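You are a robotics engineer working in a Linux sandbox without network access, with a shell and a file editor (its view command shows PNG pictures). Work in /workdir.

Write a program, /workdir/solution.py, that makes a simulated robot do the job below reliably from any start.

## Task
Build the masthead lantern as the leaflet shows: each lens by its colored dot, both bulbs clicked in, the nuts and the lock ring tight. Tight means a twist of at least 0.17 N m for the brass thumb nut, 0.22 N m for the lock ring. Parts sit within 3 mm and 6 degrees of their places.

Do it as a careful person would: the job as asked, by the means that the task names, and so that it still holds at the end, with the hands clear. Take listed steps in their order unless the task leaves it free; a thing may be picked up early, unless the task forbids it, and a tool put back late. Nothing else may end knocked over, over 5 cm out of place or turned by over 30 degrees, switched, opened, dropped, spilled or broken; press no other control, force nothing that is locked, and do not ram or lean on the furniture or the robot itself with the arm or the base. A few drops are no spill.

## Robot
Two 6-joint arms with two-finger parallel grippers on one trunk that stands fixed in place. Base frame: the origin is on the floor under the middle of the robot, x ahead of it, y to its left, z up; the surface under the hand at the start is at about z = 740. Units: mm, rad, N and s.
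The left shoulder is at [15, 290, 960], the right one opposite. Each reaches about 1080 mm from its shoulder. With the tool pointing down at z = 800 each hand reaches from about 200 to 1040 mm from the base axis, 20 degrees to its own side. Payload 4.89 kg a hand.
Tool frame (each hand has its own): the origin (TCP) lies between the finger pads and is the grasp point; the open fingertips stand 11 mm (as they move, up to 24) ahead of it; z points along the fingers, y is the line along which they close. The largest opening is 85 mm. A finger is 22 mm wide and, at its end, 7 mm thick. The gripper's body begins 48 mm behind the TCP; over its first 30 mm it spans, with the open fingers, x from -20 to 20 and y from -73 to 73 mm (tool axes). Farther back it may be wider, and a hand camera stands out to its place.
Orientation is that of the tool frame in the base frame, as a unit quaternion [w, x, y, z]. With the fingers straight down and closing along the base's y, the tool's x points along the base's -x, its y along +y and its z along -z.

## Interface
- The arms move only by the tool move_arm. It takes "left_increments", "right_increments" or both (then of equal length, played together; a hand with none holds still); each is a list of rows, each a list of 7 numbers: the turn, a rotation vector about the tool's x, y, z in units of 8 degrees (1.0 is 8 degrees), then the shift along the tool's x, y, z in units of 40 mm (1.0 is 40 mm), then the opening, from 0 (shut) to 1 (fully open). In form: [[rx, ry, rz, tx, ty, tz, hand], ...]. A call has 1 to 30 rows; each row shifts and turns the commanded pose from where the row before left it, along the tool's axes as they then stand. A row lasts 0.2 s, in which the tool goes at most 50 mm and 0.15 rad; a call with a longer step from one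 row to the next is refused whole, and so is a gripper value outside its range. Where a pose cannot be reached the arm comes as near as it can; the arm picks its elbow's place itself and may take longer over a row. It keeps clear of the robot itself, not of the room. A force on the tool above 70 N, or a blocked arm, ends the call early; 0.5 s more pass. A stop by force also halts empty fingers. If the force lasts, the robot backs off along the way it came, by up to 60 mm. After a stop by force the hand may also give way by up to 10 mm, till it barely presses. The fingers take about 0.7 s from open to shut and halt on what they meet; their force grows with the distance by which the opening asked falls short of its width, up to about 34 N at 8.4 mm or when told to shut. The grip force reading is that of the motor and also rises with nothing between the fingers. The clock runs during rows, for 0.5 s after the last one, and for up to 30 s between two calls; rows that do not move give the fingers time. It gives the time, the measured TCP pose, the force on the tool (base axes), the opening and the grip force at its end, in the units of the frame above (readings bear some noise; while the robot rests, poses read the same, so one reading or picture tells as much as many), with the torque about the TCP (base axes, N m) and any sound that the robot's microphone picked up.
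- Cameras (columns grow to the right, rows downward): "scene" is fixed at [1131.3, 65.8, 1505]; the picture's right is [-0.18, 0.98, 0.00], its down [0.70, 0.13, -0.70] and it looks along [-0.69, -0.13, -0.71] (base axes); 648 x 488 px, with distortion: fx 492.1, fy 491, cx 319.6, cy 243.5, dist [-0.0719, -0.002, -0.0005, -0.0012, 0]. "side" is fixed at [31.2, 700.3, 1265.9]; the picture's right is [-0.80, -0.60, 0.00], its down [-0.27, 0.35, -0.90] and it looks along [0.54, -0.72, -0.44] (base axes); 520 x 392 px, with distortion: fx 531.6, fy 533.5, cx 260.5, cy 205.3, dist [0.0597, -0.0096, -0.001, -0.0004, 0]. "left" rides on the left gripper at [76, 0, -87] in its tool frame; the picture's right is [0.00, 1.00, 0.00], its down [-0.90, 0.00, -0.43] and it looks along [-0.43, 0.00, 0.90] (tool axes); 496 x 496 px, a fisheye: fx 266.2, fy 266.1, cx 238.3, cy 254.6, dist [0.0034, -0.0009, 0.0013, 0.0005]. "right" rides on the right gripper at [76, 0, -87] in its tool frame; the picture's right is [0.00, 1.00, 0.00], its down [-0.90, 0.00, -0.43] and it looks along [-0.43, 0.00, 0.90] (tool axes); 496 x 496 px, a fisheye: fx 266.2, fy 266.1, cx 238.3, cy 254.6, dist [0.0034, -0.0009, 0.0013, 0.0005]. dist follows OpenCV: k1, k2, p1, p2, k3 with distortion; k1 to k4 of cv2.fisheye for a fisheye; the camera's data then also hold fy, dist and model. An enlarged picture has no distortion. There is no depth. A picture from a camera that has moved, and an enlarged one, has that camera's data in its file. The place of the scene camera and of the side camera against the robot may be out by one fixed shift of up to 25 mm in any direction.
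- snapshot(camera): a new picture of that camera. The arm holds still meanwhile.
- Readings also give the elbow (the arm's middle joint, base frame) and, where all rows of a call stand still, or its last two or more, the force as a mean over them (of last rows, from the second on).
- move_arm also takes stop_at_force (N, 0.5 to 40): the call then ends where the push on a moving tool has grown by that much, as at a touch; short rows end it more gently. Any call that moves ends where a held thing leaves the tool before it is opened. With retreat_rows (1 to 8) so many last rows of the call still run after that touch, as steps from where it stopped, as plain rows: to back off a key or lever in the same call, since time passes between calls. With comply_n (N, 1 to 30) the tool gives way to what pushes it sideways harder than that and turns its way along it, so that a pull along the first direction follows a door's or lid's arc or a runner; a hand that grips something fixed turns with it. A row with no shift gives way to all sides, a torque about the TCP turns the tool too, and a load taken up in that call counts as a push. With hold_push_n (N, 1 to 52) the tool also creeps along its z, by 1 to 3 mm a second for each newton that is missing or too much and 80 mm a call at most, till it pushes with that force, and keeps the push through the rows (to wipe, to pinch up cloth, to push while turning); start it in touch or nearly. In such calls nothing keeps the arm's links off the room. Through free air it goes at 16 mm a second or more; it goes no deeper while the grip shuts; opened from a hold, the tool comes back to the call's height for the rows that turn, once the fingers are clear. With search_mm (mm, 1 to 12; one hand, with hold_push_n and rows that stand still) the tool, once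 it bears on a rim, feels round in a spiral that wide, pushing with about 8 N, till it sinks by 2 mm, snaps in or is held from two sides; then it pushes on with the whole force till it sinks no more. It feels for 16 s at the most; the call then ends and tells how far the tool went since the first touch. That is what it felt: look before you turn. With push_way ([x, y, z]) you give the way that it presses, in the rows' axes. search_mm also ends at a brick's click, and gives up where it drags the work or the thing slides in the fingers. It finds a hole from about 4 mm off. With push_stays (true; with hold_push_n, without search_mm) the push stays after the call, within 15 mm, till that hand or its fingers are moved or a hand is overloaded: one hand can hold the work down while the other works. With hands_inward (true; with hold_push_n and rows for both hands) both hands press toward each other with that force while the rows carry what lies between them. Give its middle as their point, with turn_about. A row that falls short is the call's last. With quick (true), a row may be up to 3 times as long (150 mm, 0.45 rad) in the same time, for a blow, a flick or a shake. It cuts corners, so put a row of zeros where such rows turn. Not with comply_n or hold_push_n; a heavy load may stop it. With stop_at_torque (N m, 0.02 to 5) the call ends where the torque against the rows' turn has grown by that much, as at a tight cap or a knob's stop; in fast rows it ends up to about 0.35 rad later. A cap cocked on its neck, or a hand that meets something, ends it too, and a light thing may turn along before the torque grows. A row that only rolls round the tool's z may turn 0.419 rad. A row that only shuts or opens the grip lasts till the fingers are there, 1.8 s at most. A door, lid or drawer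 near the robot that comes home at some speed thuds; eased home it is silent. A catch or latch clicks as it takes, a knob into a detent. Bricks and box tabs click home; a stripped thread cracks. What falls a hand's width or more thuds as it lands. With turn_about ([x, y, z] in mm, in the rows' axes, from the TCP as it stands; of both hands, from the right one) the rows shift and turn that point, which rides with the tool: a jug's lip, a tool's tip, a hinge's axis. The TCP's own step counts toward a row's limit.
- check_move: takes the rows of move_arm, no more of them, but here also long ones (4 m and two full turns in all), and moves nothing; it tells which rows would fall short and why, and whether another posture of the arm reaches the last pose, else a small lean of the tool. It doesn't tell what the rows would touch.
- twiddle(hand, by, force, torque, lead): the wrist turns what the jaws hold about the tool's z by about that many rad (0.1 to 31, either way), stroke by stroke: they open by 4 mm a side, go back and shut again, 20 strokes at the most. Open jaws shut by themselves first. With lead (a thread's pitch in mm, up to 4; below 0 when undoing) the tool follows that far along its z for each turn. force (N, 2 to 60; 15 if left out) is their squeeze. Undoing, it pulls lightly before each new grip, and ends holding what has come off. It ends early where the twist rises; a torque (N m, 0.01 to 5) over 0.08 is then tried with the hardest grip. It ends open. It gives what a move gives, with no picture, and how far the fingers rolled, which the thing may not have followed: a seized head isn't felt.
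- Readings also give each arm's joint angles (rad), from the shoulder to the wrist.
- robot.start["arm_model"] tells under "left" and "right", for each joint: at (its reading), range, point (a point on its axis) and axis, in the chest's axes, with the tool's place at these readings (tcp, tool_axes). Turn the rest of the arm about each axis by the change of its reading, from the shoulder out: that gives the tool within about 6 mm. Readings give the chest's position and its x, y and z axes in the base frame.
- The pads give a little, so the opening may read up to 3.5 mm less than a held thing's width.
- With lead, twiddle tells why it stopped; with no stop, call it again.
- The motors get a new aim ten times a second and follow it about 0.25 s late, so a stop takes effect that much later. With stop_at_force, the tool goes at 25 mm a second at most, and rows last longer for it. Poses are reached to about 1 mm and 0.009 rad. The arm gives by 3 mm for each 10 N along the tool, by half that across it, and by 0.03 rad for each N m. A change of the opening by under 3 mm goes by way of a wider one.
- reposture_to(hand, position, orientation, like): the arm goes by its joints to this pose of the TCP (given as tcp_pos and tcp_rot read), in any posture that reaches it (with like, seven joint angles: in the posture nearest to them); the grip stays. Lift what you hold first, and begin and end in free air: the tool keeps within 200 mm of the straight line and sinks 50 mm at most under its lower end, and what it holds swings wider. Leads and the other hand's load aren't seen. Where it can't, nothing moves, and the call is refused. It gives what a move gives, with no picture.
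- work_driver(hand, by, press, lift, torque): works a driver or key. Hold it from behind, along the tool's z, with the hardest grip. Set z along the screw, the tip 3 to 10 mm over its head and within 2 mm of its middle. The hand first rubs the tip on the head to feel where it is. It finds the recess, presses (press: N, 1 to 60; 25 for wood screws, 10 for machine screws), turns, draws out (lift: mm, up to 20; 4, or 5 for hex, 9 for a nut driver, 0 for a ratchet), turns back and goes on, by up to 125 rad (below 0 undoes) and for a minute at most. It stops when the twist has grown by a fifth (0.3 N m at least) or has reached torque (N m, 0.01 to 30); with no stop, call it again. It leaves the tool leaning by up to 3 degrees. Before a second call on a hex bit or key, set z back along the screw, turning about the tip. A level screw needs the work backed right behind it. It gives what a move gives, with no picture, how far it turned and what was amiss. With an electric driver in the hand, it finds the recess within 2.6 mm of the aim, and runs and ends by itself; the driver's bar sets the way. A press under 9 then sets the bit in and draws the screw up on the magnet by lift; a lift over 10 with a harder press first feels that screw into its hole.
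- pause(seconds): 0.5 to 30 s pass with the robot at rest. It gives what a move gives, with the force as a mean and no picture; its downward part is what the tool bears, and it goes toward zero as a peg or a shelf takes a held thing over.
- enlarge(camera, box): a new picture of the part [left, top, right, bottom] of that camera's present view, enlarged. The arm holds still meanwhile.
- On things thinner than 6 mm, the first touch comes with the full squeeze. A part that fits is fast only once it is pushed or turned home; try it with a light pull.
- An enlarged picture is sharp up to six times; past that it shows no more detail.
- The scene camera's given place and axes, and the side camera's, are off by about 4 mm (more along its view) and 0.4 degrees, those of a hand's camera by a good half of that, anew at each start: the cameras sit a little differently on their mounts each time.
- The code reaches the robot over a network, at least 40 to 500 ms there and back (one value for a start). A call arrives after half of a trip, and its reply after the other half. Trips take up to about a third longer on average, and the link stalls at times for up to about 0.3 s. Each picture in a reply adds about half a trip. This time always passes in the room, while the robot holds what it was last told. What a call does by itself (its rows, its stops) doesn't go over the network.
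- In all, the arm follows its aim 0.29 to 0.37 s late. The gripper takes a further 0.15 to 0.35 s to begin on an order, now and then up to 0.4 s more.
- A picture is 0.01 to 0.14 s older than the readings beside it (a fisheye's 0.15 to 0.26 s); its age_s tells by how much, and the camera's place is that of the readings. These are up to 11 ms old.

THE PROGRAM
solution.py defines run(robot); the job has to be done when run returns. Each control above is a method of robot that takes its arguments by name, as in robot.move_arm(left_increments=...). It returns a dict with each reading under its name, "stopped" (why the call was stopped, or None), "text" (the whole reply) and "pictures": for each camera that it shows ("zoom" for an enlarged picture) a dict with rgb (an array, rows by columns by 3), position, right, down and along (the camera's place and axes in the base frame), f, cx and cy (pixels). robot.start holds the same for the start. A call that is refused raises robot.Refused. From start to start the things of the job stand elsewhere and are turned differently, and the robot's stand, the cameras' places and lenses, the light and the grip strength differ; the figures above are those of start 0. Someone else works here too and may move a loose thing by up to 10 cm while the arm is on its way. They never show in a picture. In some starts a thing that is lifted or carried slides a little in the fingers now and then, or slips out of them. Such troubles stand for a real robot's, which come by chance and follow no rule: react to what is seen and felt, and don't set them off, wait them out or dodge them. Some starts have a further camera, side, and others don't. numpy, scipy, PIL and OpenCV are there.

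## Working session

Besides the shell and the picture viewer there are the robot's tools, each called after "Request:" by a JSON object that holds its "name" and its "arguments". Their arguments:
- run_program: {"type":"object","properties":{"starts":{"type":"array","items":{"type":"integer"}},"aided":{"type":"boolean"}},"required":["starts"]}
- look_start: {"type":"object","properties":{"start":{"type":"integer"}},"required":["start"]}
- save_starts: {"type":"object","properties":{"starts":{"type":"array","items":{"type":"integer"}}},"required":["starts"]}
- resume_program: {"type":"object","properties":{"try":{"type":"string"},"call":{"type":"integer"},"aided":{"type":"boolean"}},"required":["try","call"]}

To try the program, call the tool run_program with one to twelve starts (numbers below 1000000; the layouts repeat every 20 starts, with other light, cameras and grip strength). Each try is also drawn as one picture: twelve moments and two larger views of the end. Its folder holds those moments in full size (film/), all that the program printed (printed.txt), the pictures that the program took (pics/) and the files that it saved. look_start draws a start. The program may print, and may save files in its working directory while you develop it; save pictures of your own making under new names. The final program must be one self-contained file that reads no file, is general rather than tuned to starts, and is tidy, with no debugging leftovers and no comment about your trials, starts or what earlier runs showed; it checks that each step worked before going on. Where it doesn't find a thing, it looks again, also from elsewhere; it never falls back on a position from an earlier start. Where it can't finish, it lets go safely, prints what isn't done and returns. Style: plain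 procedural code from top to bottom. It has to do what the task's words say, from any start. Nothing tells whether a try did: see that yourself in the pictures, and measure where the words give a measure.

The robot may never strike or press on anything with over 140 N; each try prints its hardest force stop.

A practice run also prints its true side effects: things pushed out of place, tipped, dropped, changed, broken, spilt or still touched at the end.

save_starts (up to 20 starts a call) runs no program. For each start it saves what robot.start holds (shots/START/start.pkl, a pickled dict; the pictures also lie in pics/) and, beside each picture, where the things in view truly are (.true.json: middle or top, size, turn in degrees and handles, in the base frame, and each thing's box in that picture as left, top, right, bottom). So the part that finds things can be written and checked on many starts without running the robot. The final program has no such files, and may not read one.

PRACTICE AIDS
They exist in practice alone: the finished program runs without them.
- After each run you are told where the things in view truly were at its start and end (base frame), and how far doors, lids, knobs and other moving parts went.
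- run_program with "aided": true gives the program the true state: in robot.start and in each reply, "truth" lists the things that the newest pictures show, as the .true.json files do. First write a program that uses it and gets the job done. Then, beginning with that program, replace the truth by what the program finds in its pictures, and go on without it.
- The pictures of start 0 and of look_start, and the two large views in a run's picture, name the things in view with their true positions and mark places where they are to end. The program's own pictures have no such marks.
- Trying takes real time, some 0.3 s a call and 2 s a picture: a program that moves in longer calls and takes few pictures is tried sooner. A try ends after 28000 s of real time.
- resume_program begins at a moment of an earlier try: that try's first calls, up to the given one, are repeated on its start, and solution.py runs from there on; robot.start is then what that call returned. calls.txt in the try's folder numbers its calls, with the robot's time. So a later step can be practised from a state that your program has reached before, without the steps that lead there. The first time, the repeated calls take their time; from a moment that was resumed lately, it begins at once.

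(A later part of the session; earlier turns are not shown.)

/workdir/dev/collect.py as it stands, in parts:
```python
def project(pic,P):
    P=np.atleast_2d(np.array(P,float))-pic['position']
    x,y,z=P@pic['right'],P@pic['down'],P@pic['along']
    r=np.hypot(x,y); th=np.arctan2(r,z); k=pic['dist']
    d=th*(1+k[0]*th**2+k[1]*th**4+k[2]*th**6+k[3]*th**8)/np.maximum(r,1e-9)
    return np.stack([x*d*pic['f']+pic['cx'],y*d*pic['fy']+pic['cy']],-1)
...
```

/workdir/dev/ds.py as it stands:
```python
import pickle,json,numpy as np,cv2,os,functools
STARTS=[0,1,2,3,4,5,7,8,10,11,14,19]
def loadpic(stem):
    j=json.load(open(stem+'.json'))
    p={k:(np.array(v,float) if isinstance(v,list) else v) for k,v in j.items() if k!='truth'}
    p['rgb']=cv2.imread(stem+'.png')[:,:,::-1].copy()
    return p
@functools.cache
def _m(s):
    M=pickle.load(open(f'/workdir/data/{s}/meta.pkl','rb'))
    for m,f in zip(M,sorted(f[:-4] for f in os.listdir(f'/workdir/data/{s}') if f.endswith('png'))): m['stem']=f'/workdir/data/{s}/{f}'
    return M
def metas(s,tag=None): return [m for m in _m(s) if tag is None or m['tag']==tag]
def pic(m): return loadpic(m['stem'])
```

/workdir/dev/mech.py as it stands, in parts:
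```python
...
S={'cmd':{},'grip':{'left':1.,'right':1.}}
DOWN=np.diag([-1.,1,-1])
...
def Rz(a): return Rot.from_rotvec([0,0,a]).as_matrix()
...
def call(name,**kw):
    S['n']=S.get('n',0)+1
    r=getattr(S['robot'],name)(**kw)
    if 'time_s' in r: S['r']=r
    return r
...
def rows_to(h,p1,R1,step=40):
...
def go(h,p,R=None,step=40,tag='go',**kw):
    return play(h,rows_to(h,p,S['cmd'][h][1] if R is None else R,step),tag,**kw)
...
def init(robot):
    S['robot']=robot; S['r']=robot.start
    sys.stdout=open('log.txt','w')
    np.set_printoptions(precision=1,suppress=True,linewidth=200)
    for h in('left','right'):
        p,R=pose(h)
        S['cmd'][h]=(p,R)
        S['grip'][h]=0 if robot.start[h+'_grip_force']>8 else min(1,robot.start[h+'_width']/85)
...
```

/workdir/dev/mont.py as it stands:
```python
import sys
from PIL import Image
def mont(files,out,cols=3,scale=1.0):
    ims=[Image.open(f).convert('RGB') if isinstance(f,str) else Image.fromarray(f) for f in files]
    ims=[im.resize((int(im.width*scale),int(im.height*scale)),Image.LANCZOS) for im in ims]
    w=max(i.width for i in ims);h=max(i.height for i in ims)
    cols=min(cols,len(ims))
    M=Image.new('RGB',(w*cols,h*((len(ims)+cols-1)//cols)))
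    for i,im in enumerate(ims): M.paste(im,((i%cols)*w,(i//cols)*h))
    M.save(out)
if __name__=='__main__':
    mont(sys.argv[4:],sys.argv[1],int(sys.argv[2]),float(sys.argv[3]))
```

View /workdir/tmp/a.png

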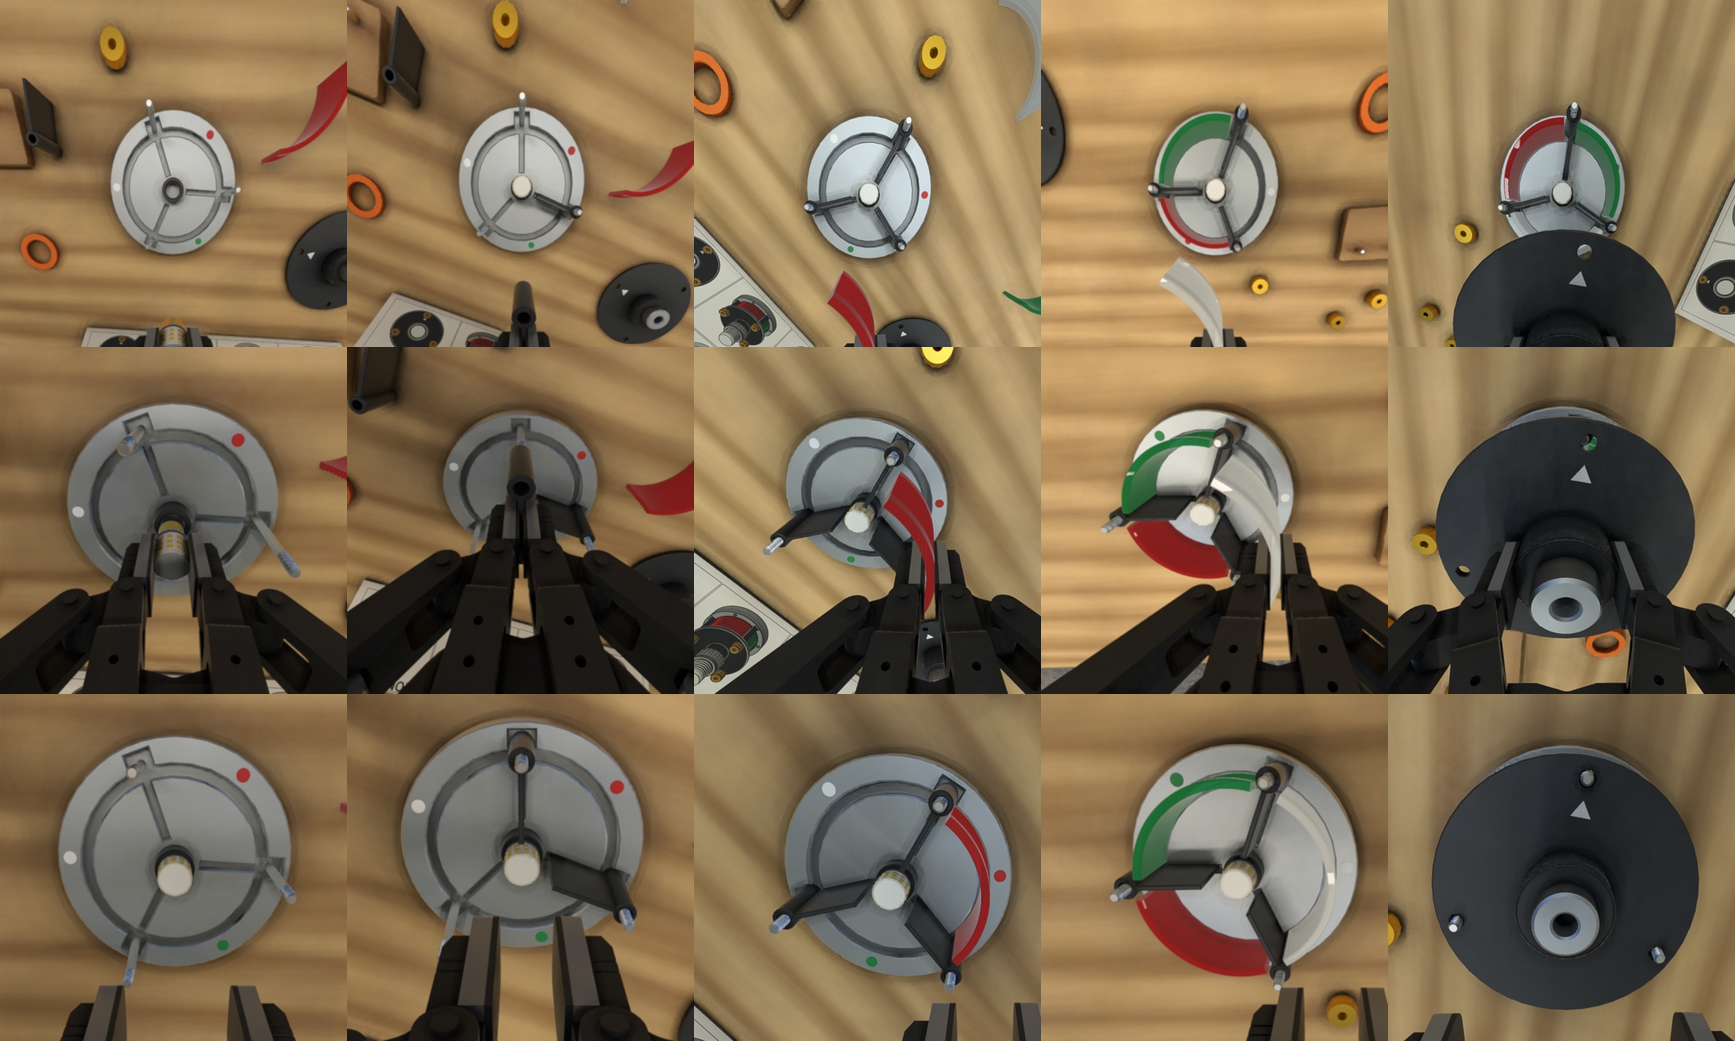

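View /workdir/tmp/b.png

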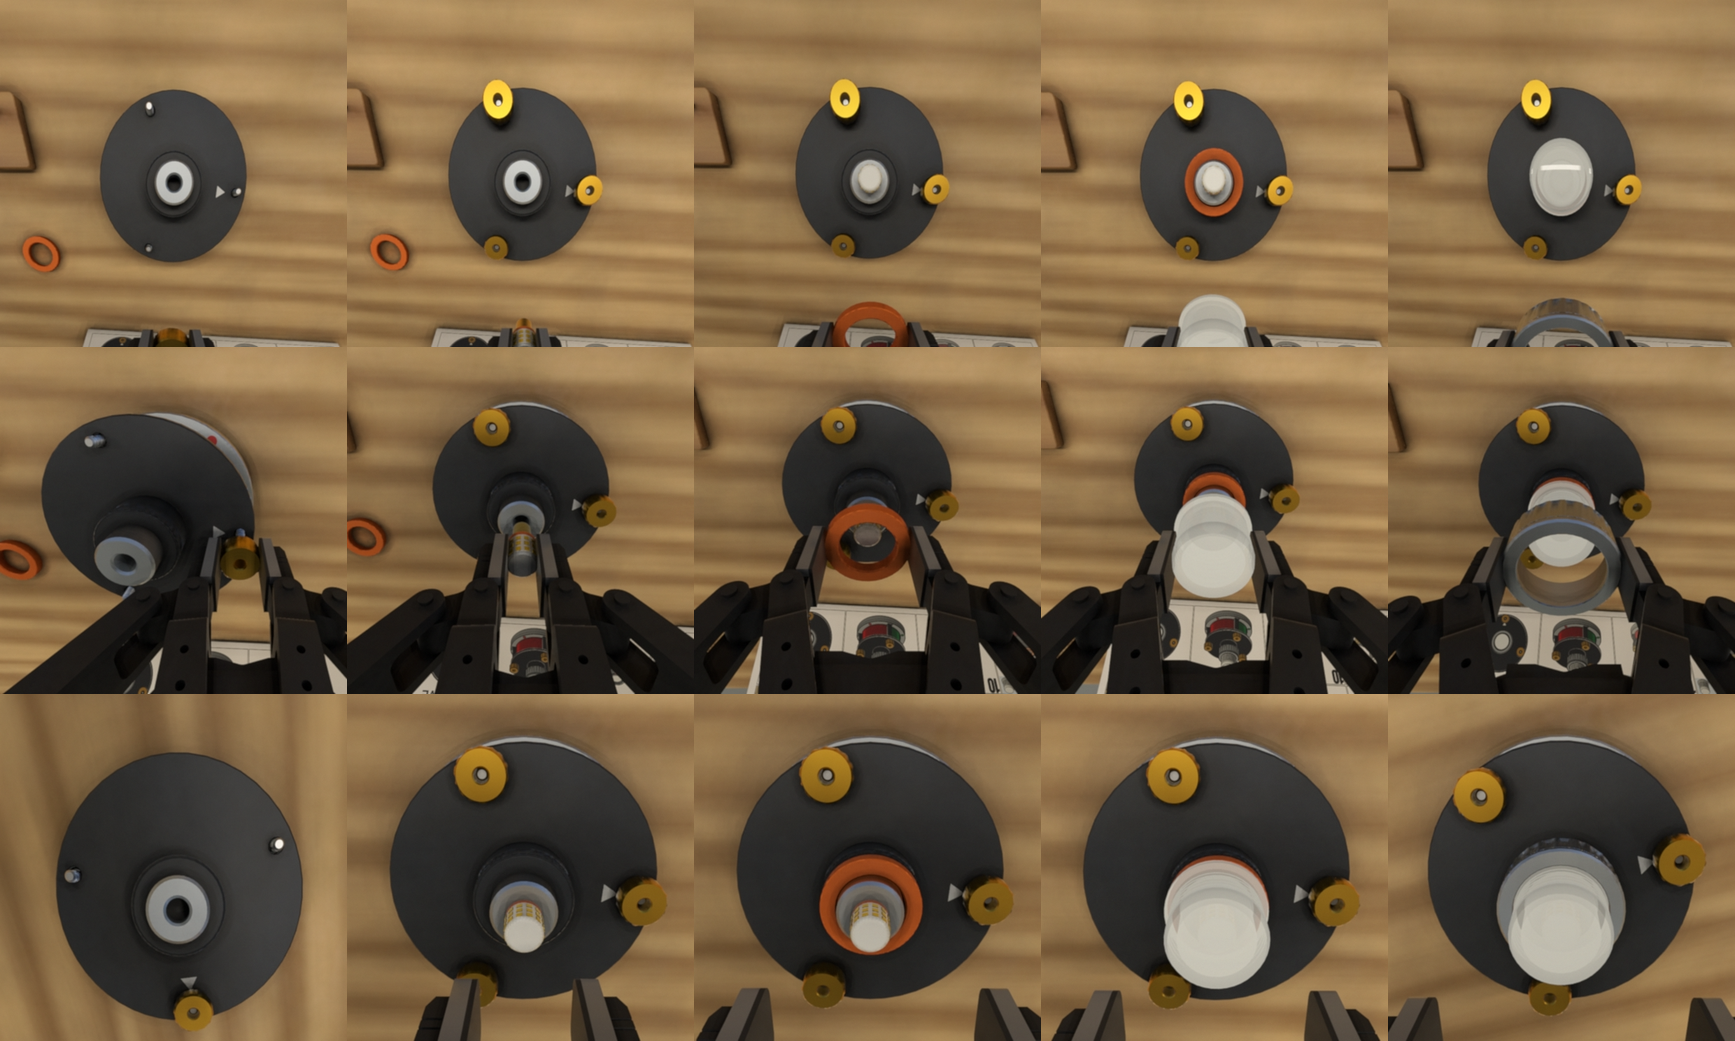

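```bash
cd /workdir && grep -h " twiddle " runs/011_start*/log.txt | sed -E "s/.*(stopped: [^']*).*/\1/; t; s/.*/none/" | sort | uniq -c; grep -B5 "SEAT light screen False 80.4" runs/011_start1/log.txt | cut -c1-420; echo; grep -h " search " runs/011_start*/log.txt | sed -E "s/.*'(stopped[^']*|search[^']*)'.*/\1/" | cut -c1-250; echo;  grep -B3 "SEAT slim" runs/011_start3/log.txt | cut -c1-220;  grep -h -B3 "MOVED lock ring \[647" runs/011_start1/log.txt | cut -c1-120;  grep -h -B2 "MOVED lock ring \[706" runs/011_start1/log.txt | cut -c1-120; python3 -c "
import json;print([t['name'] for t in json.load(open('shots/4/'+[f for f in __import__('os').listdir('shots/4') if 'scene.true' in f][0]))])" ; ls shots/4
```

```text
     84 none
      1 stopped: it turns too hard, or the strokes slip, at about 0.23 N m
      1 stopped: the grip shut on nothing
     43 stopped: the twist at the wrist rose to the torque asked for
118 t194.9 push [613.  219.2 870.3] e [-1.8  1.4 -1. ] [-0.4 -0.3 -0.9] F [0.3, 0.1, -0.3] [-0.01, 0.0, 0.04] w 2.4 27.7  ['right hand out of reach, approached as far as the arm can: row 1 (row 1: joint 6 at its end (1 is at the shoulder); short by 0.0 mm and 0.0 rad)']
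119 t195.9 push [613.  219.2 870.3] e [0. 0. 0.] [0. 0. 0.] F [-0.6, 0.1, -0.6] [0.01, 0.0, 0.0] w 2.4 27.6  ['right hand out of reach, approached as far as the arm can: row 1 (row 1: joint 6 at its end (1 is at the shoulder); short by 0.0 mm and 0.0 rad)']
120 t196.9 push [613.  219.2 870.3] e [0. 0. 0.] [0. 0. 0.] F [-0.1, 0.1, 0.3] [-0.02, -0.02, 0.05] w 2.4 27.8  ['right hand out of reach, approached as far as the arm can: row 1 (row 1: joint 6 at its end (1 is at the shoulder); short by 0.0 mm and 0.0 rad)']
121 t197.9 push [613.  219.2 870.3] e [0. 0. 0.] [0. 0. 0.] F [0.0, -0.4, -0.6] [-0.01, 0.0, -0.02] w 2.4 27.8  ['right hand out of reach, approached as far as the arm can: row 1 (row 1: joint 6 at its end (1 is at the shoulder); short by 0.0 mm and 0.0 rad)']
122 t210.7 search [613.  219.2 870.3] e [0. 0. 0.] [0. 0. 0.] F [0.01, 0.05, -0.19] [0.0, 0.0, -0.01] w 2.4 27.7  ['right hand out of reach, approached as far as the arm can: row 1, 2, 3, 4, 5, 6, 7, 8, 9, 10 (row 1: joint 6 at its end (1 is at the shoulder); short by 0.0 mm and 0.0 rad)']
  SEAT light screen False 80.4 [617.0, 222.0, 845.0] 0

180 t319.1 search [481.7  62.3 811.4] e [-7.7  5.6 -1.3] [-1.   0.3 -4.8] F [-1.33, 2.15, 4.67] [-0.11, 0.07, -0.06] w 8.4 33.4  ['the left tool went since the first touch: [-8.0, 5.5, -1.3]']
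256 t459.4 search [539.5  43.9 835.3] e [-1.7  2.2 -0.3] [ 0.3 -0.8  4.6] F [-0.29, 0.66, 3.33] [0.13, 0.02, -0.16] w 48.2 33.1  ['the left tool went since the first touch: [-1.6, 2.0, 0.0]']
stopped in row 10 (right hand): it sank and bears again, or is held from two sides; the commanded pose is now the measured one
122 t210.7 search [613.  219.2 870.3] e [0. 0. 0.] [0. 0. 0.] F [0.01, 0.05, -0.19] [0.0, 0.0, -0.01] w 2.4 27.7  ['right hand out of reach, approached as far as the arm can: row 1, 2, 3, 4, 5, 6, 7, 8, 9, 10 (row 1: joint 6 at its end (1 is at the s
stopped in row 10 (right hand): it sank and bears again, or is held from two sides; the commanded pose is now the measured one
   SLIP search seal ring (array([-0.8, -0. , 18.5]), 3) [-0.7 -0.6 17.5] 1 [582.0, 195.0, 837.0] hand [582.2 196.  866.5] [580.8 195.3 854.5] w 46.6
stopped in row 10 (right hand): it sank and bears again, or is held from two sides; the commanded pose is now the measured one
stopped in row 10 (right hand): it sank and bears again, or is held from two sides; the commanded pose is now the measured one
194 t359.2 search [468.9 132.2 806.6] e [-3.   1.6  0.1] [ 0.2 -0.3  1.8] F [0.25, 0.23, 4.14] [0.01, 0.16, -0.04] w 6.1 35.8  ['the left tool went since the first touch: [-3.2, 1.6, 0.0]']
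stopped in row 9 (left hand): it sank and bears again, or is held from two sides; the commanded pose is now the measured one
stopped in row 10 (left hand): it sank and bears again, or is held from two sides; the commanded pose is now the measured one
   SLIP search lantern deck (array([-1.5,  0.1,  7.4]), 0) [-0.8  0.3  7.1] 2 [499.0, 89.0, 826.0] hand [500.   87.8 844.4] [498.5  88.4 833.1] w 48.4
stopped in row 10 (right hand): it sank and bears again, or is held from two sides; the commanded pose is now the measured one
stopped in row 10 (right hand): it sank and bears again, or is held from two sides; the commanded pose is now the measured one
stopped in row 10 (right hand): it sank and bears again, or is held from two sides; the commanded pose is now the measured one
stopped in row 10 (right hand): it sank and bears again, or is held from two sides; the commanded pose is now the measured one
stopped in row 10 (right hand): it sank and bears again, or is held from two sides; the commanded pose is now the measured one
138 t242.5 search [517.9 116.3 803.8] e [  0.3  -1.4 -61. ] [0.5 1.  0.2] F [0.39, -0.81, 1.26] [-0.08, 0.01, -0.01] w 2.8 25.7  ['the right tool went since the first touch: [0.1, -1.2, -61.2]']
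stopped in row 10 (right hand): it sank and bears again, or is held from two sides; the commanded pose is now the measured one
   SLIP search light screen (array([ 2.8,  0.4, 27.7]), 2) [ 3.2 -0.2 27.6] 6 [480.0, 52.0, 825.0] hand [483.7  55.6 868.7] [481.3  52.8 852.7] w 3.0
stopped in row 10 (left hand): it sank and bears again, or is held from two sides; the commanded pose is now the measured one
stopped in row 10 (left hand): it sank and bears again, or is held from two sides; the commanded pose is now the measured one
stopped in row 10 (right hand): it sank and bears again, or is held from two sides; the commanded pose is now the measured one
stopped in row 10 (right hand): it sank and bears again, or is held from two sides; the commanded pose is now the measured one
stopped in row 10 (right hand): it sank and bears again, or is held from two sides; the commanded pose is now the measured one
stopped in row 10 (left hand): it sank and bears again, or is held from two sides; the commanded pose is now the measured one
stopped in row 10 (right hand): it sank and bears again, or is held from two sides; the commanded pose is now the measured one
stopped in row 10 (right hand): it sank and bears again, or is held from two sides; the commanded pose is now the measured one
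stopped in row 10 (right hand): it sank and bears again, or is held from two sides; the commanded pose is now the measured one
   SLIP search light screen (array([ 3.6, -0. , 30.3]), 5) [ 3.1 -0.6 29.6] 3 [361.0, 129.0, 809.0] hand [364.7 134.2 850.3] [364.7 130.8 838.5] w 2.9
stopped in row 10 (right hand): it sank and bears again, or is held from two sides; the commanded pose is now the measured one
214 t441.3 search [348.  181.9 813.9] e [-0.6  4.2  0. ] [-0.6  0.1 -0.2] F [0.67, -0.42, 4.53] [-0.08, 0.21, -0.14] w 6.0 39.7  ['the left tool went since the first touch: [-0.3, 4.3, 0.0]']
stopped in row 10 (left hand): it sank and bears again, or is held from two sides; the commanded pose is now the measured one
397 t1155.4 search [397.3 154.2 897.1] e [ 3.2 -1.1  0.1] [ 0.   0.2 -0.7] F [0.53, -0.11, 8.12] [0.09, 0.07, -0.01] w 16.0 40.7  ['the right tool went since the first touch: [3.6, -1.0, 0.0]']
stopped in row 10 (right hand): it sank and bears again, or is held from two sides; the commanded pose is now the measured one
   SLIP search seal ring (array([ 0.8,  0.1, 17.3]), 0) [ 0.8 -0.2 17.1] 5 [398.0, 156.0, 843.0] hand [394.7 155.9 873.3] [399.4 156.7 860. ] w 47.6
stopped in row 10 (right hand): it sank and bears again, or is held from two sides; the commanded pose is now the measured one
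   SLIP search lens dome (array([-0. ,  0.1, 20.2]), 1) [ 0.6 -0.3 20.6] 3 [400.0, 155.0, 866.0] hand [394.8 155.9 891.2] [401.2 155.5 886.6] w 41.1
stopped in row 10 (right hand): it sank and bears again, or is held from two sides; the commanded pose is now the measured one
   SLIP search lock ring (array([-0.5,  0.3, 12.4]), 0) [-0.2 -0.3 12.8] 5 [399.0, 156.0, 849.0] hand [396.4 155.8 886.4] [399.5 155.8 861.8] w 56.6

365 t1164.9 go [515.9  60.1 899. ] e [-0.1  0.1 -0.2] [-0.2  0.   0. ] F [-0.01, 0.19, 0.0] [-0.01, -0.01, -0.02] w 15.9 34.7  
367 t1166.7 sv [515.9  60.2 895.2] e [-0.1  0.2 -0. ] [-0.2  0.   0. ] F [-0.2, -0.3, -0.2] [-0.03, 0.0, -0.01] w 15.9 34.3  
368 t1169.7 push [516.1  60.2 877.4] e [  0.1   0.2 -17.8] [0.1 0.1 0. ] F [-2.07, 0.88, 7.87] [0.06, 0.16, -0.02] w 15.9 35.0  ['heard: snap']
  SEAT slim bulb True 92.5 [516.0, 60.0, 851.0] 0
PART lock ring 0 right
407 t1162.0 go [ 646.3 -134.   915.8] e [-0.7  0.  -4.2] [0.1 0.2 0.1] F [0.5, 0.0, 0.3] [0.01, 0.01, -0.04] w 76.4 0.1 
408 t1164.6 go [ 646.4 -133.9  814.7] e [-0.6  0.1 -3.3] [-0.1  0.2  0. ] F [-0.02, -0.12, -0.01] [-0.02, 0.0, 0.01] w 7
   MOVED lock ring [647.0, -134.0, 752.0] -124.0 -> [706.0, -152.0, 752.0] -123.0 0 hand [ 646.3 -134.   915.8] [ 646.4 
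   MOVED lock ring [647.0, -134.0, 752.0] -124.0 -> [706.0, -152.0, 752.0] -123.0 0 hand [ 646.3 -134.   915.8] [ 646.4 
410 t1166.2 go [ 646.2 -133.2  916.9] e [-0.8  0.8 -3.1] [-0.1  0.1  0. ] F [-1.5, -0.4, 0.7] [-0.01, -0.01, 0.0] w 76.4
   MOVED lock ring [706.0, -152.0, 752.0] -123.0 -> [723.0, -157.0, 752.0] -123.0 0 hand [ 646.4 -133.9  814.7] [ 646.2 
pics
start.pklTraceback (most recent call last):
  File "<string>", line 2, in <module>
    import json;print([t['name'] for t in json.load(open('shots/4/'+[f for f in __import__('os').listdir('shots/4') if 'scene.true' in f][0]))])
                                                                    ~~~~~~~~~~~~~~~~~~~~~~~~~~~~~~~~~~~~~~~~~~~~~~~~~~~~~~~~~~~~~~~~~~~~~^^^
IndexError: list index out of range
```

```bash
cd /workdir && cat > dev/mosaic.py <<'EOF'
import sys; sys.path.insert(0,'/workdir/dev')
from ds import *; from mont import mont; from base0 import project
def mosaic(s,res=2.0):
    xs=np.arange(180,1000,res);ys=np.arange(-560,820,res)
    X,Y=np.meshgrid(xs,ys,indexing='ij');P=np.stack([X,Y,0*X+740],-1).reshape(-1,3)
    best=np.full(X.shape,1e9);out=np.zeros(X.shape+(3,),np.uint8)
    for m in metas(s,'survey'):
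        p=pic(m);u=project(p,P).reshape(*X.shape,2).astype(np.float32)
        im=cv2.remap(p['rgb'],u[...,0],u[...,1],cv2.INTER_LINEAR)
        d=np.hypot(X-p['position'][0],Y-p['position'][1]);d[(u.min(-1)<0)|(u.max(-1)>495)]=2e9
        k=d<best;out[k]=im[k];best[k]=d[k]
    return out
if __name__=='__main__': mont([mosaic(s,2.5) for s in STARTS],'tmp/a.png',3,1)
EOF
python3 dev/mosaic.py
```

```text
(no output)
```

View /workdir/tmp/a.png

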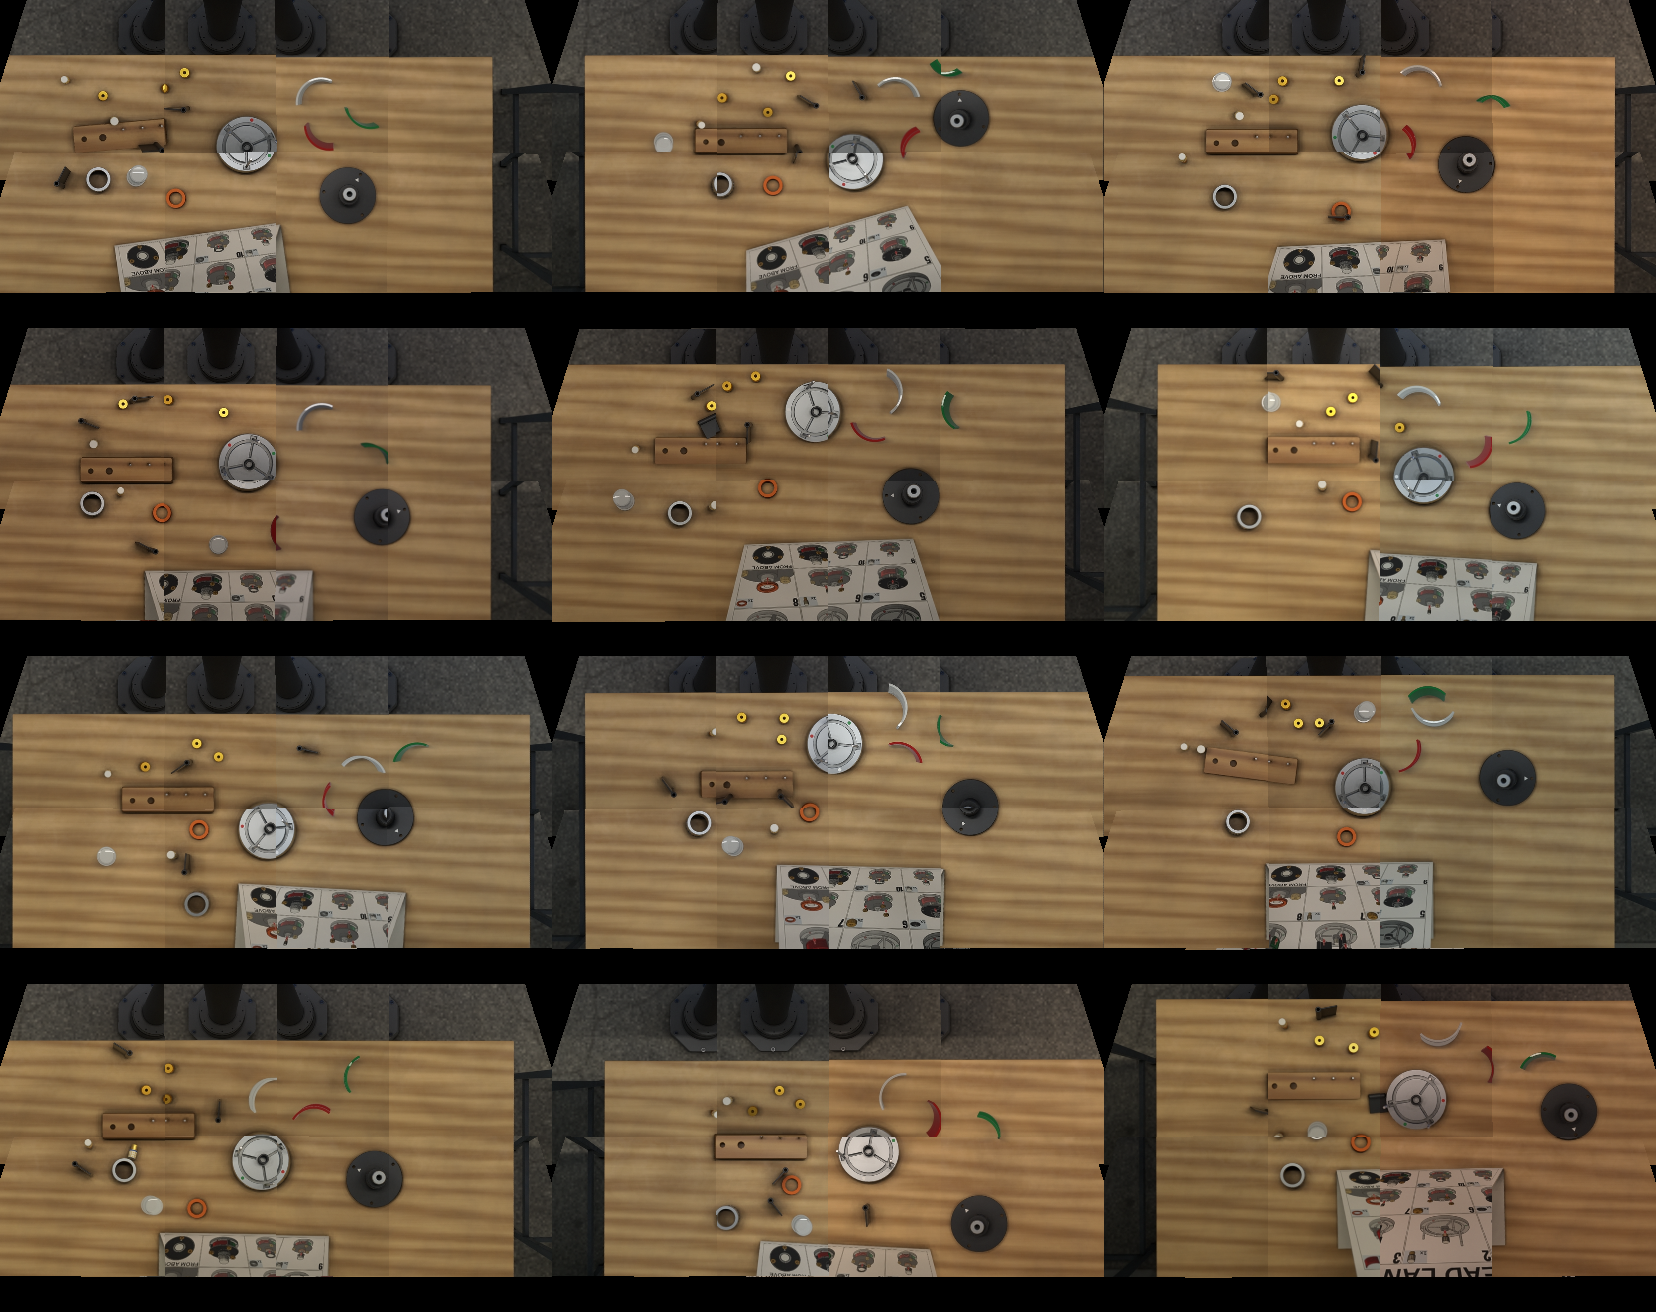

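```bash
cd /workdir && python3 - <<'EOF'
import pickle,numpy as np
s=pickle.load(open('shots/4/start.pkl','rb'))
print(s.keys())
for h in('left','right'):
    m=s['arm_model'][h]
    print({k:v for k,v in m.items() if k!='joints'})
    for j in m['joints']: print(j)
print(s['text'][-600:])
EOF
cat dev/mech.py > solution.py; cat >> solution.py <<'EOF'
def Rx(a): return Rot.from_rotvec([a,0,0]).as_matrix()
def sz(P,rad,cam='scene'):
    c=S['robot'].start['pictures'][cam];d=np.array(P,float)-c['position'];z=d@c['along']
    u,v,r=c['cx']+c['f']*d@c['right']/z,c['cy']+c['f']*d@c['down']/z,c['f']*rad/z
    call('enlarge',camera=cam,box=[int(u-r),int(v-r),int(u+r),int(v+r)])
def chk(h,p,R):
    old=S['cmd'][h];p0,R0=old
    rows=rows_to(h,p,R,400);S['cmd'][h]=old
    r=call('check_move',**{h+'_increments':[[float(x) for x in r] for r in rows[:30]]});print('CHECK',h,p,{k:v for k,v in r.items() if k not in('truth','pictures')})
def run(robot):
    init(robot)
    for h,p in(('left',[264,420,790]),('left',[264,300,790]),('left',[300,420,790]),('right',[264,-400,790]),('right',[758,228,790]),('right',[640,280,920]),('right',[264,0,790]),('right',[200,0,900])): chk(h,p,DOWN)
    P=np.array([450,-50,920.])
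    RA=Rx(np.radians(45))@Rz(np.pi/2)@DOWN
    RB=Rx(np.radians(-45))@Rz(np.pi/2)@DOWN
    S['grip']['right']=19/85;S['grip']['left']=30/85
    go('left',P+[0,250,80],DOWN)
    go('right',P-RA[:,2]*20,RA)
    go('left',P-RB[:,2]*100,RB)
    go('left',P-RB[:,2]*38,RB,5,stop_at_force=5)
    print(S['r']['text'])
    sz(P+[0,0,60],200)
    call('snapshot',camera='left');call('snapshot',camera='right')
    go('left',P-RB[:,2]*150,RB)
    RA=Rx(np.radians(45))@Rz(np.radians(30))@DOWN
    RB=Rx(np.radians(-45))@DOWN
    S['grip']['right']=48/85;S['grip']['left']=18/85
    go('right',P-RA[:,2]*15,RA)
    Q=P+RA[:,0]*22*(-1)
    go('left',Q-RB[:,2]*150,RB)
    go('left',Q-RB[:,2]*32,RB,5,stop_at_force=5)
    print(S['r']['text'])
    sz(P+[0,0,60],200);sz(P+[0,0,30],100)
    if 'side' in robot.start['pictures']: sz(P+[0,0,60],200,'side')
    call('snapshot',camera='left');call('snapshot',camera='right')
EOF
```

```text
dict_keys(['stopped', 'text', 'time_s', 'left_tcp_pos', 'left_tcp_rot', 'left_ft_force', 'left_moment', 'left_width', 'left_grip_force', 'left_joint angles', 'left_elbow', 'right_tcp_pos', 'right_tcp_rot', 'right_ft_force', 'right_moment', 'right_width', 'right_grip_force', 'right_joint angles', 'right_elbow', 'chest position', 'chest axes', 'pictures', 'arm_model'])
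{'at': [0.20159, 0.03665, 0.0, 1.64201, 1.67883, 1.5708, 0.20193], 'range': [[-2.96706, 2.96706], [-1.65806, 1.95477], [0.0, 0.0], [0.03491, 2.86234], [-1.15192, 4.76475], [-2.96706, 2.96706], [-3.05433, 3.05433]], 'point': [[60.0, 420.0, 0.0], [32.4, 284.8, 0.0], [32.4, 284.8, 0.0], [73.9, 410.0, 424.7], [455.7, 332.0, 382.5], [430.3, 207.6, 382.5], [528.3, 187.5, 282.5]], 'axis': [[0.0, 0.0, -1.0], [0.2002, 0.9798, 0.0], [0.0, 0.0, 0.0], [0.2002, 0.9798, 0.0], [-0.2002, -0.9798, 0.0], [0.9798, -0.2002, 0.0], [0.0, 0.0001, 1.0]], 'slides': [False, False, False, False, False, False, False], 'tcp': [528.3, 187.5, 140.4], 'tool_axes': [[-1.0, -0.0004, 0.0], [-0.0004, 1.0, -0.0001], [0.0, -0.0001, -1.0]]}Traceback (most recent call last):
  File "<stdin>", line 7, in <module>
KeyError: 'joints'
```

Request:
{"name": "run_program", "arguments": {"starts": [24], "aided": true}}

```text
start 24: the program crashed; ended at 13 s after 13 calls; force stops 0; side effects: none; picture: runs/012_start24/film.png
truly, at the start (base frame, mm): lantern base middle [391.0, 91.0, 779.0], turned 175.0 degrees; light screen middle [440.0, -67.0, 764.0], turned 180.0 degrees; light screen middle [345.0, -194.0, 764.0], turned -60.0 degrees; light screen middle [425.0, -168.0, 751.0], turned -154.0 degrees; red lens middle [443.0, 228.0, 764.0], turned -26.0 degrees; green lens middle [390.0, 439.0, 764.0], turned -80.0 degrees; white lens middle [345.0, 293.0, 764.0], turned 95.0 degrees; lantern deck middle [600.0, 334.0, 763.0], turned 0.0 degrees; seal ring middle [581.0, -24.0, 744.0], turned 8.0 degrees; lens dome middle [612.0, -380.0, 760.0], turned 73.0 degrees; wide bulb middle [629.0, -166.0, 758.0], turned 111.0 degrees; slim bulb middle [479.0, -349.0, 759.0],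 turned 91.0 degrees; brass thumb nut middle [305.0, -52.0, 748.0], turned 123.0 degrees; brass thumb nut middle [377.0, -168.0, 748.0], turned -1.0 degrees; brass thumb nut middle [328.0, -121.0, 748.0], turned -165.0 degrees; lock ring middle [646.0, -245.0, 752.0], turned -9.0 degrees
truly, at the end (base frame, mm): lantern base middle [391.0, 91.0, 779.0], turned 175.0 degrees; light screen middle [440.0, -67.0, 764.0], turned 180.0 degrees; light screen middle [345.0, -194.0, 764.0], turned -60.0 degrees; light screen middle [425.0, -168.0, 751.0], turned -154.0 degrees; red lens middle [443.0, 228.0, 764.0], turned -26.0 degrees; green lens middle [390.0, 439.0, 764.0], turned -80.0 degrees; white lens middle [345.0, 293.0, 764.0], turned 95.0 degrees; lantern deck middle [600.0, 334.0, 763.0], turned 0.0 degrees; seal ring middle [581.0, -24.0, 744.0], turned 8.0 degrees; lens dome middle [612.0, -380.0, 760.0], turned 73.0 degrees; wide bulb middle [629.0, -166.0, 758.0], turned 111.0 degrees; slim bulb middle [479.0, -349.0, 759.0], turned 91.0 degrees; brass thumb nut middle [305.0, -52.0, 748.0], turned 123.0 degrees; brass thumb nut middle [377.0, -168.0, 748.0], turned -1.0 degrees; brass thumb nut middle [328.0, -121.0, 748.0], turned -165.0 degrees; lock ring middle [646.0, -245.0, 752.0], turned -9.0 degrees
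Traceback (most recent call last):
  File "solution.py", line 120, in run
    sz(P+[0,0,60],200)
    ~~^^^^^^^^^^^^^^^^
  File "solution.py", line 103, in sz
    call('enlarge',camera=cam,box=[int(u-r),int(v-r),int(u+r),int(v+r)])
    ~~~~^^^^^^^^^^^^^^^^^^^^^^^^^^^^^^^^^^^^^^^^^^^^^^^^^^^^^^^^^^^^^^^^
  File "solution.py", line 24, in call
    r=getattr(S['robot'],name)(**kw)
Refused: -38 is not a number from 0 to 488
```

```bash
cd /workdir && cut -c1-520 runs/012_start24/log.txt | head -16; sed -i 's/box=\[int(u-r),int(v-r),int(u+r),int(v+r)\])/box=[max(0,int(u-r)),max(0,int(v-r)),min(c["rgb"].shape[1],int(u+r)),min(c["rgb"].shape[0],int(v+r))])/' solution.py
```

```text
CHECK left [264, 420, 790] {'stopped': None, 'text': "left hand would fall short: row 2 (row 2: the arm would meet the robot's body; short by 66.0 mm and 0.0 rad; another posture of the arm reaches the last pose)", 'left hand would fall short': "row 2 (row 2: the arm would meet the robot's body; short by 66.0 mm and 0.0 rad; another posture of the arm reaches the last pose)"}
CHECK left [264, 300, 790] {'stopped': None, 'text': "left hand would fall short: row 2 (row 2: the arm would meet the robot's body; short by 31.0 mm and 0.0 rad; no clear posture reaches the last pose from here; it does with the tool turned by [0.0, 0.262, 0.0] rad about the base axes)", 'left hand would fall short': "row 2 (row 2: the arm would meet the robot's body; short by 31.0 mm and 0.0 rad; no clear posture reaches the last pose from here; it does with the tool turned by [0.0, 0.262, 0.0] rad about the base
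CHECK left [300, 420, 790] {'stopped': None, 'text': "left hand would fall short: row 2 (row 2: the arm would meet the robot's body; short by 33.0 mm and 0.0 rad; no clear posture reaches the last pose from here; it does with the tool turned by [-0.192, 0.192, 0.0] rad about the base axes)", 'left hand would fall short': "row 2 (row 2: the arm would meet the robot's body; short by 33.0 mm and 0.0 rad; no clear posture reaches the last pose from here; it does with the tool turned by [-0.192, 0.192, 0.0] rad about th
CHECK right [264, -400, 790] {'stopped': None, 'text': "right hand would fall short: row 1 (row 1: the arm would meet the robot's body; short by 58.0 mm and 0.0 rad; another posture of the arm reaches the last pose)", 'right hand would fall short': "row 1 (row 1: the arm would meet the robot's body; short by 58.0 mm and 0.0 rad; another posture of the arm reaches the last pose)"}
CHECK right [758, 228, 790] {'stopped': None, 'text': 'right hand would fall short: row 2 (row 2: joint 3 at its end (1 is at the shoulder); short by 37.0 mm and 0.0 rad; no clear posture reaches the last pose from here; it does with the tool turned by [0.367, -0.367, 0.0] rad about the base axes)', 'right hand would fall short': 'row 2 (row 2: joint 3 at its end (1 is at the shoulder); short by 37.0 mm and 0.0 rad; no clear posture reaches the last pose from here; it does with the tool turned by [0.367, -0.367, 0.
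CHECK right [640, 280, 920] {'stopped': None, 'text': 'right hand would fall short: row 2 (row 2: the arm would meet the other arm; short by 202.0 mm and 0.0 rad; no clear posture reaches the last pose from here)', 'right hand would fall short': 'row 2 (row 2: the arm would meet the other arm; short by 202.0 mm and 0.0 rad; no clear posture reaches the last pose from here)'}
CHECK right [264, 0, 790] {'stopped': None, 'text': 'every row is in reach', 'every row is in reach': ''}
CHECK right [200, 0, 900] {'stopped': None, 'text': 'every row is in reach', 'every row is in reach': ''}
9 t2.9 go [ 450.1  198.7 1000.6] e [ 0.1 -1.3  0.6] [-0.1  0.1  0. ] F [-0.9, 0.2, 0.0] [0.0, -0.01, -0.02] w 30.0 0.0  
10 t6.3 go [448.7 -64.6 935. ] e [-1.3 -0.5  0.9] [-0.1 -0.1  0.2] F [0.8, -0.1, -0.5] [0.0, 0.0, -0.01] w 19.0 0.1  
11 t9.7 go [449.   19.9 991.4] e [-1.  -0.8  0.7] [ 0.  -0.   0.1] F [0.1, 0.3, 0.1] [-0.02, 0.0, 0.02] w 30.0 0.0  
12 t13.0 go [450.1 -24.4 946.5] e [ 0.1 -1.3 -0.4] [-0.  -0.1  0. ] F [0.9, -0.7, -0.1] [0.0, 0.01, 0.01] w 30.0 0.1  
time_s: 13.0
left_tcp_pos: [450.1, -24.4, 946.5]
left_tcp_rot: [0.27, 0.653, -0.653, 0.271]
left_ft_force: [0.9, -0.7, -0.1]
```

Request:
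{"name": "run_program", "arguments": {"starts": [24], "aided": true}}

```text
start 24: the program ran to its end; ended at 27 s after 24 calls; force stops 0; side effects: none; picture: runs/013_start24/film.png
truly, at the start (base frame, mm): lantern base middle [391.0, 91.0, 779.0], turned 175.0 degrees; light screen middle [440.0, -67.0, 764.0], turned 180.0 degrees; light screen middle [345.0, -194.0, 764.0], turned -60.0 degrees; light screen middle [425.0, -168.0, 751.0], turned -154.0 degrees; red lens middle [443.0, 228.0, 764.0], turned -26.0 degrees; green lens middle [390.0, 439.0, 764.0], turned -80.0 degrees; white lens middle [345.0, 293.0, 764.0], turned 95.0 degrees; lantern deck middle [600.0, 334.0, 763.0], turned 0.0 degrees; seal ring middle [581.0, -24.0, 744.0], turned 8.0 degrees; lens dome middle [612.0, -380.0, 760.0], turned 73.0 degrees; wide bulb middle [629.0, -166.0, 758.0], turned 111.0 degrees; slim bulb middle [479.0, -349.0, 759.0], turned 91.0 degrees; brass thumb nut middle [305.0, -52.0, 748.0], turned 123.0 degrees; brass thumb nut middle [377.0, -168.0, 748.0], turned -1.0 degrees; brass thumb nut middle [328.0, -121.0, 748.0], turned -165.0 degrees; lock ring middle [646.0, -245.0, 752.0], turned -9.0 degrees
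truly, at the end (base frame, mm): lantern base middle [391.0, 91.0, 779.0], turned 175.0 degrees; light screen middle [440.0, -67.0, 764.0], turned 180.0 degrees; light screen middle [345.0, -194.0, 764.0], turned -60.0 degrees; light screen middle [425.0, -168.0, 751.0], turned -154.0 degrees; red lens middle [443.0, 228.0, 764.0], turned -26.0 degrees; green lens middle [390.0, 439.0, 764.0], turned -80.0 degrees; white lens middle [345.0, 293.0, 764.0], turned 95.0 degrees; lantern deck middle [600.0, 334.0, 763.0], turned 0.0 degrees; seal ring middle [581.0, -24.0, 744.0], turned 8.0 degrees; lens dome middle [612.0, -380.0, 760.0], turned 73.0 degrees; wide bulb middle [629.0, -166.0, 758.0], turned 111.0 degrees; slim bulb middle [479.0, -349.0, 759.0], turned 91.0 degrees; brass thumb nut middle [305.0, -52.0, 748.0], turned 123.0 degrees; brass thumb nut middle [377.0, -168.0, 748.0], turned -1.0 degrees; brass thumb nut middle [328.0, -121.0, 748.0], turned -165.0 degrees; lock ring middle [646.0, -245.0, 752.0], turned -9.0 degrees
```

```bash
cd /workdir && grep -E "^[0-9]+ t|joint" runs/013_start24/log.txt | cut -c1-330; ls runs/013_start24/pics/*.png; python3 dev/mont.py tmp/a.png 4 0.85 $(ls runs/013_start24/pics/*.png | grep -v 000_)
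```

```text
CHECK right [758, 228, 790] {'stopped': None, 'text': 'right hand would fall short: row 2 (row 2: joint 3 at its end (1 is at the shoulder); short by 37.0 mm and 0.0 rad; no clear posture reaches the last pose from here; it does with the tool turned by [0.367, -0.367, 0.0] rad about the base axes)', 'right hand would fall short'
9 t2.9 go [ 449.5  198.5 1000.2] e [-0.5 -1.5  0.2] [-0.1  0.2  0. ] F [-0.1, -0.3, -0.6] [0.0, 0.01, 0.01] w 30.1 0.0  
10 t6.3 go [448.9 -64.5 934.9] e [-1.1 -0.4  0.8] [-0.1  0.2 -0. ] F [0.6, -0.5, -0.2] [-0.01, 0.03, -0.01] w 18.7 0.0  
11 t9.7 go [449.2  20.3 990.8] e [-0.8 -0.4  0.1] [-0.   0.2 -0.1] F [-0.2, 0.0, -0.3] [0.03, 0.0, 0.0] w 30.1 0.0  
12 t13.0 go [450.6 -24.3 946.7] e [ 0.6 -1.2 -0.2] [-0.2  0.1 -0. ] F [-0.8, -0.1, 0.0] [0.01, 0.03, -0.04] w 30.1 0.1  
left_joint angles: [0.325, 0.225, 0.0, 2.166, 2.698, 0.834, 2.012]
right_joint angles: [0.126, 0.106, 0.0, 2.292, 2.52, 0.794, -1.393]
left joints allow a turn about the tool's z of: [5.061, -1.047]
16 t14.8 go [ 451.6   54.3 1025.3] e [ 1.6 -1.8 -0.8] [-0.2  0.1 -0. ] F [-0.2, 0.2, -0.2] [-0.03, 0.0, -0.01] w 30.1 0.0  
17 t17.4 go [449.5 -60.4 929.9] e [-0.5  0.2 -0.7] [-0.1  0.1  0.1] F [-0.6, -0.1, -0.6] [0.03, -0.01, 0.0] w 47.9 0.0  
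18 t20.9 go [ 469.2   63.3 1033.4] e [ 0.1 -0.5 -0.4] [-0.  -0.2  0.2] F [0.3, 0.2, -0.1] [-0.01, 0.02, -0.02] w 18.1 0.0  
19 t26.5 go [468.2 -19.9 949.8] e [-0.9 -0.3 -0.6] [-0.  -0.2  0.1] F [0.1, -0.4, -1.0] [0.01, 0.01, -0.01] w 18.1 0.1  
left_joint angles: [0.305, 0.239, 0.0, 2.133, 2.669, 0.833, 0.421]
right_joint angles: [0.136, 0.126, 0.0, 2.292, 2.546, 0.796, -0.337]
left joints allow a turn about the tool's z of: [3.491, -2.618]
runs/013_start24/pics/000_left.png
runs/013_start24/pics/000_right.png
runs/013_start24/pics/000_scene.png
runs/013_start24/pics/000_side.png
runs/013_start24/pics/015_zoom.png
runs/013_start24/pics/016_left.png
runs/013_start24/pics/017_right.png
runs/013_start24/pics/024_zoom.png
runs/013_start24/pics/025_zoom.png
runs/013_start24/pics/026_zoom.png
runs/013_start24/pics/027_left.png
runs/013_start24/pics/028_right.png
```

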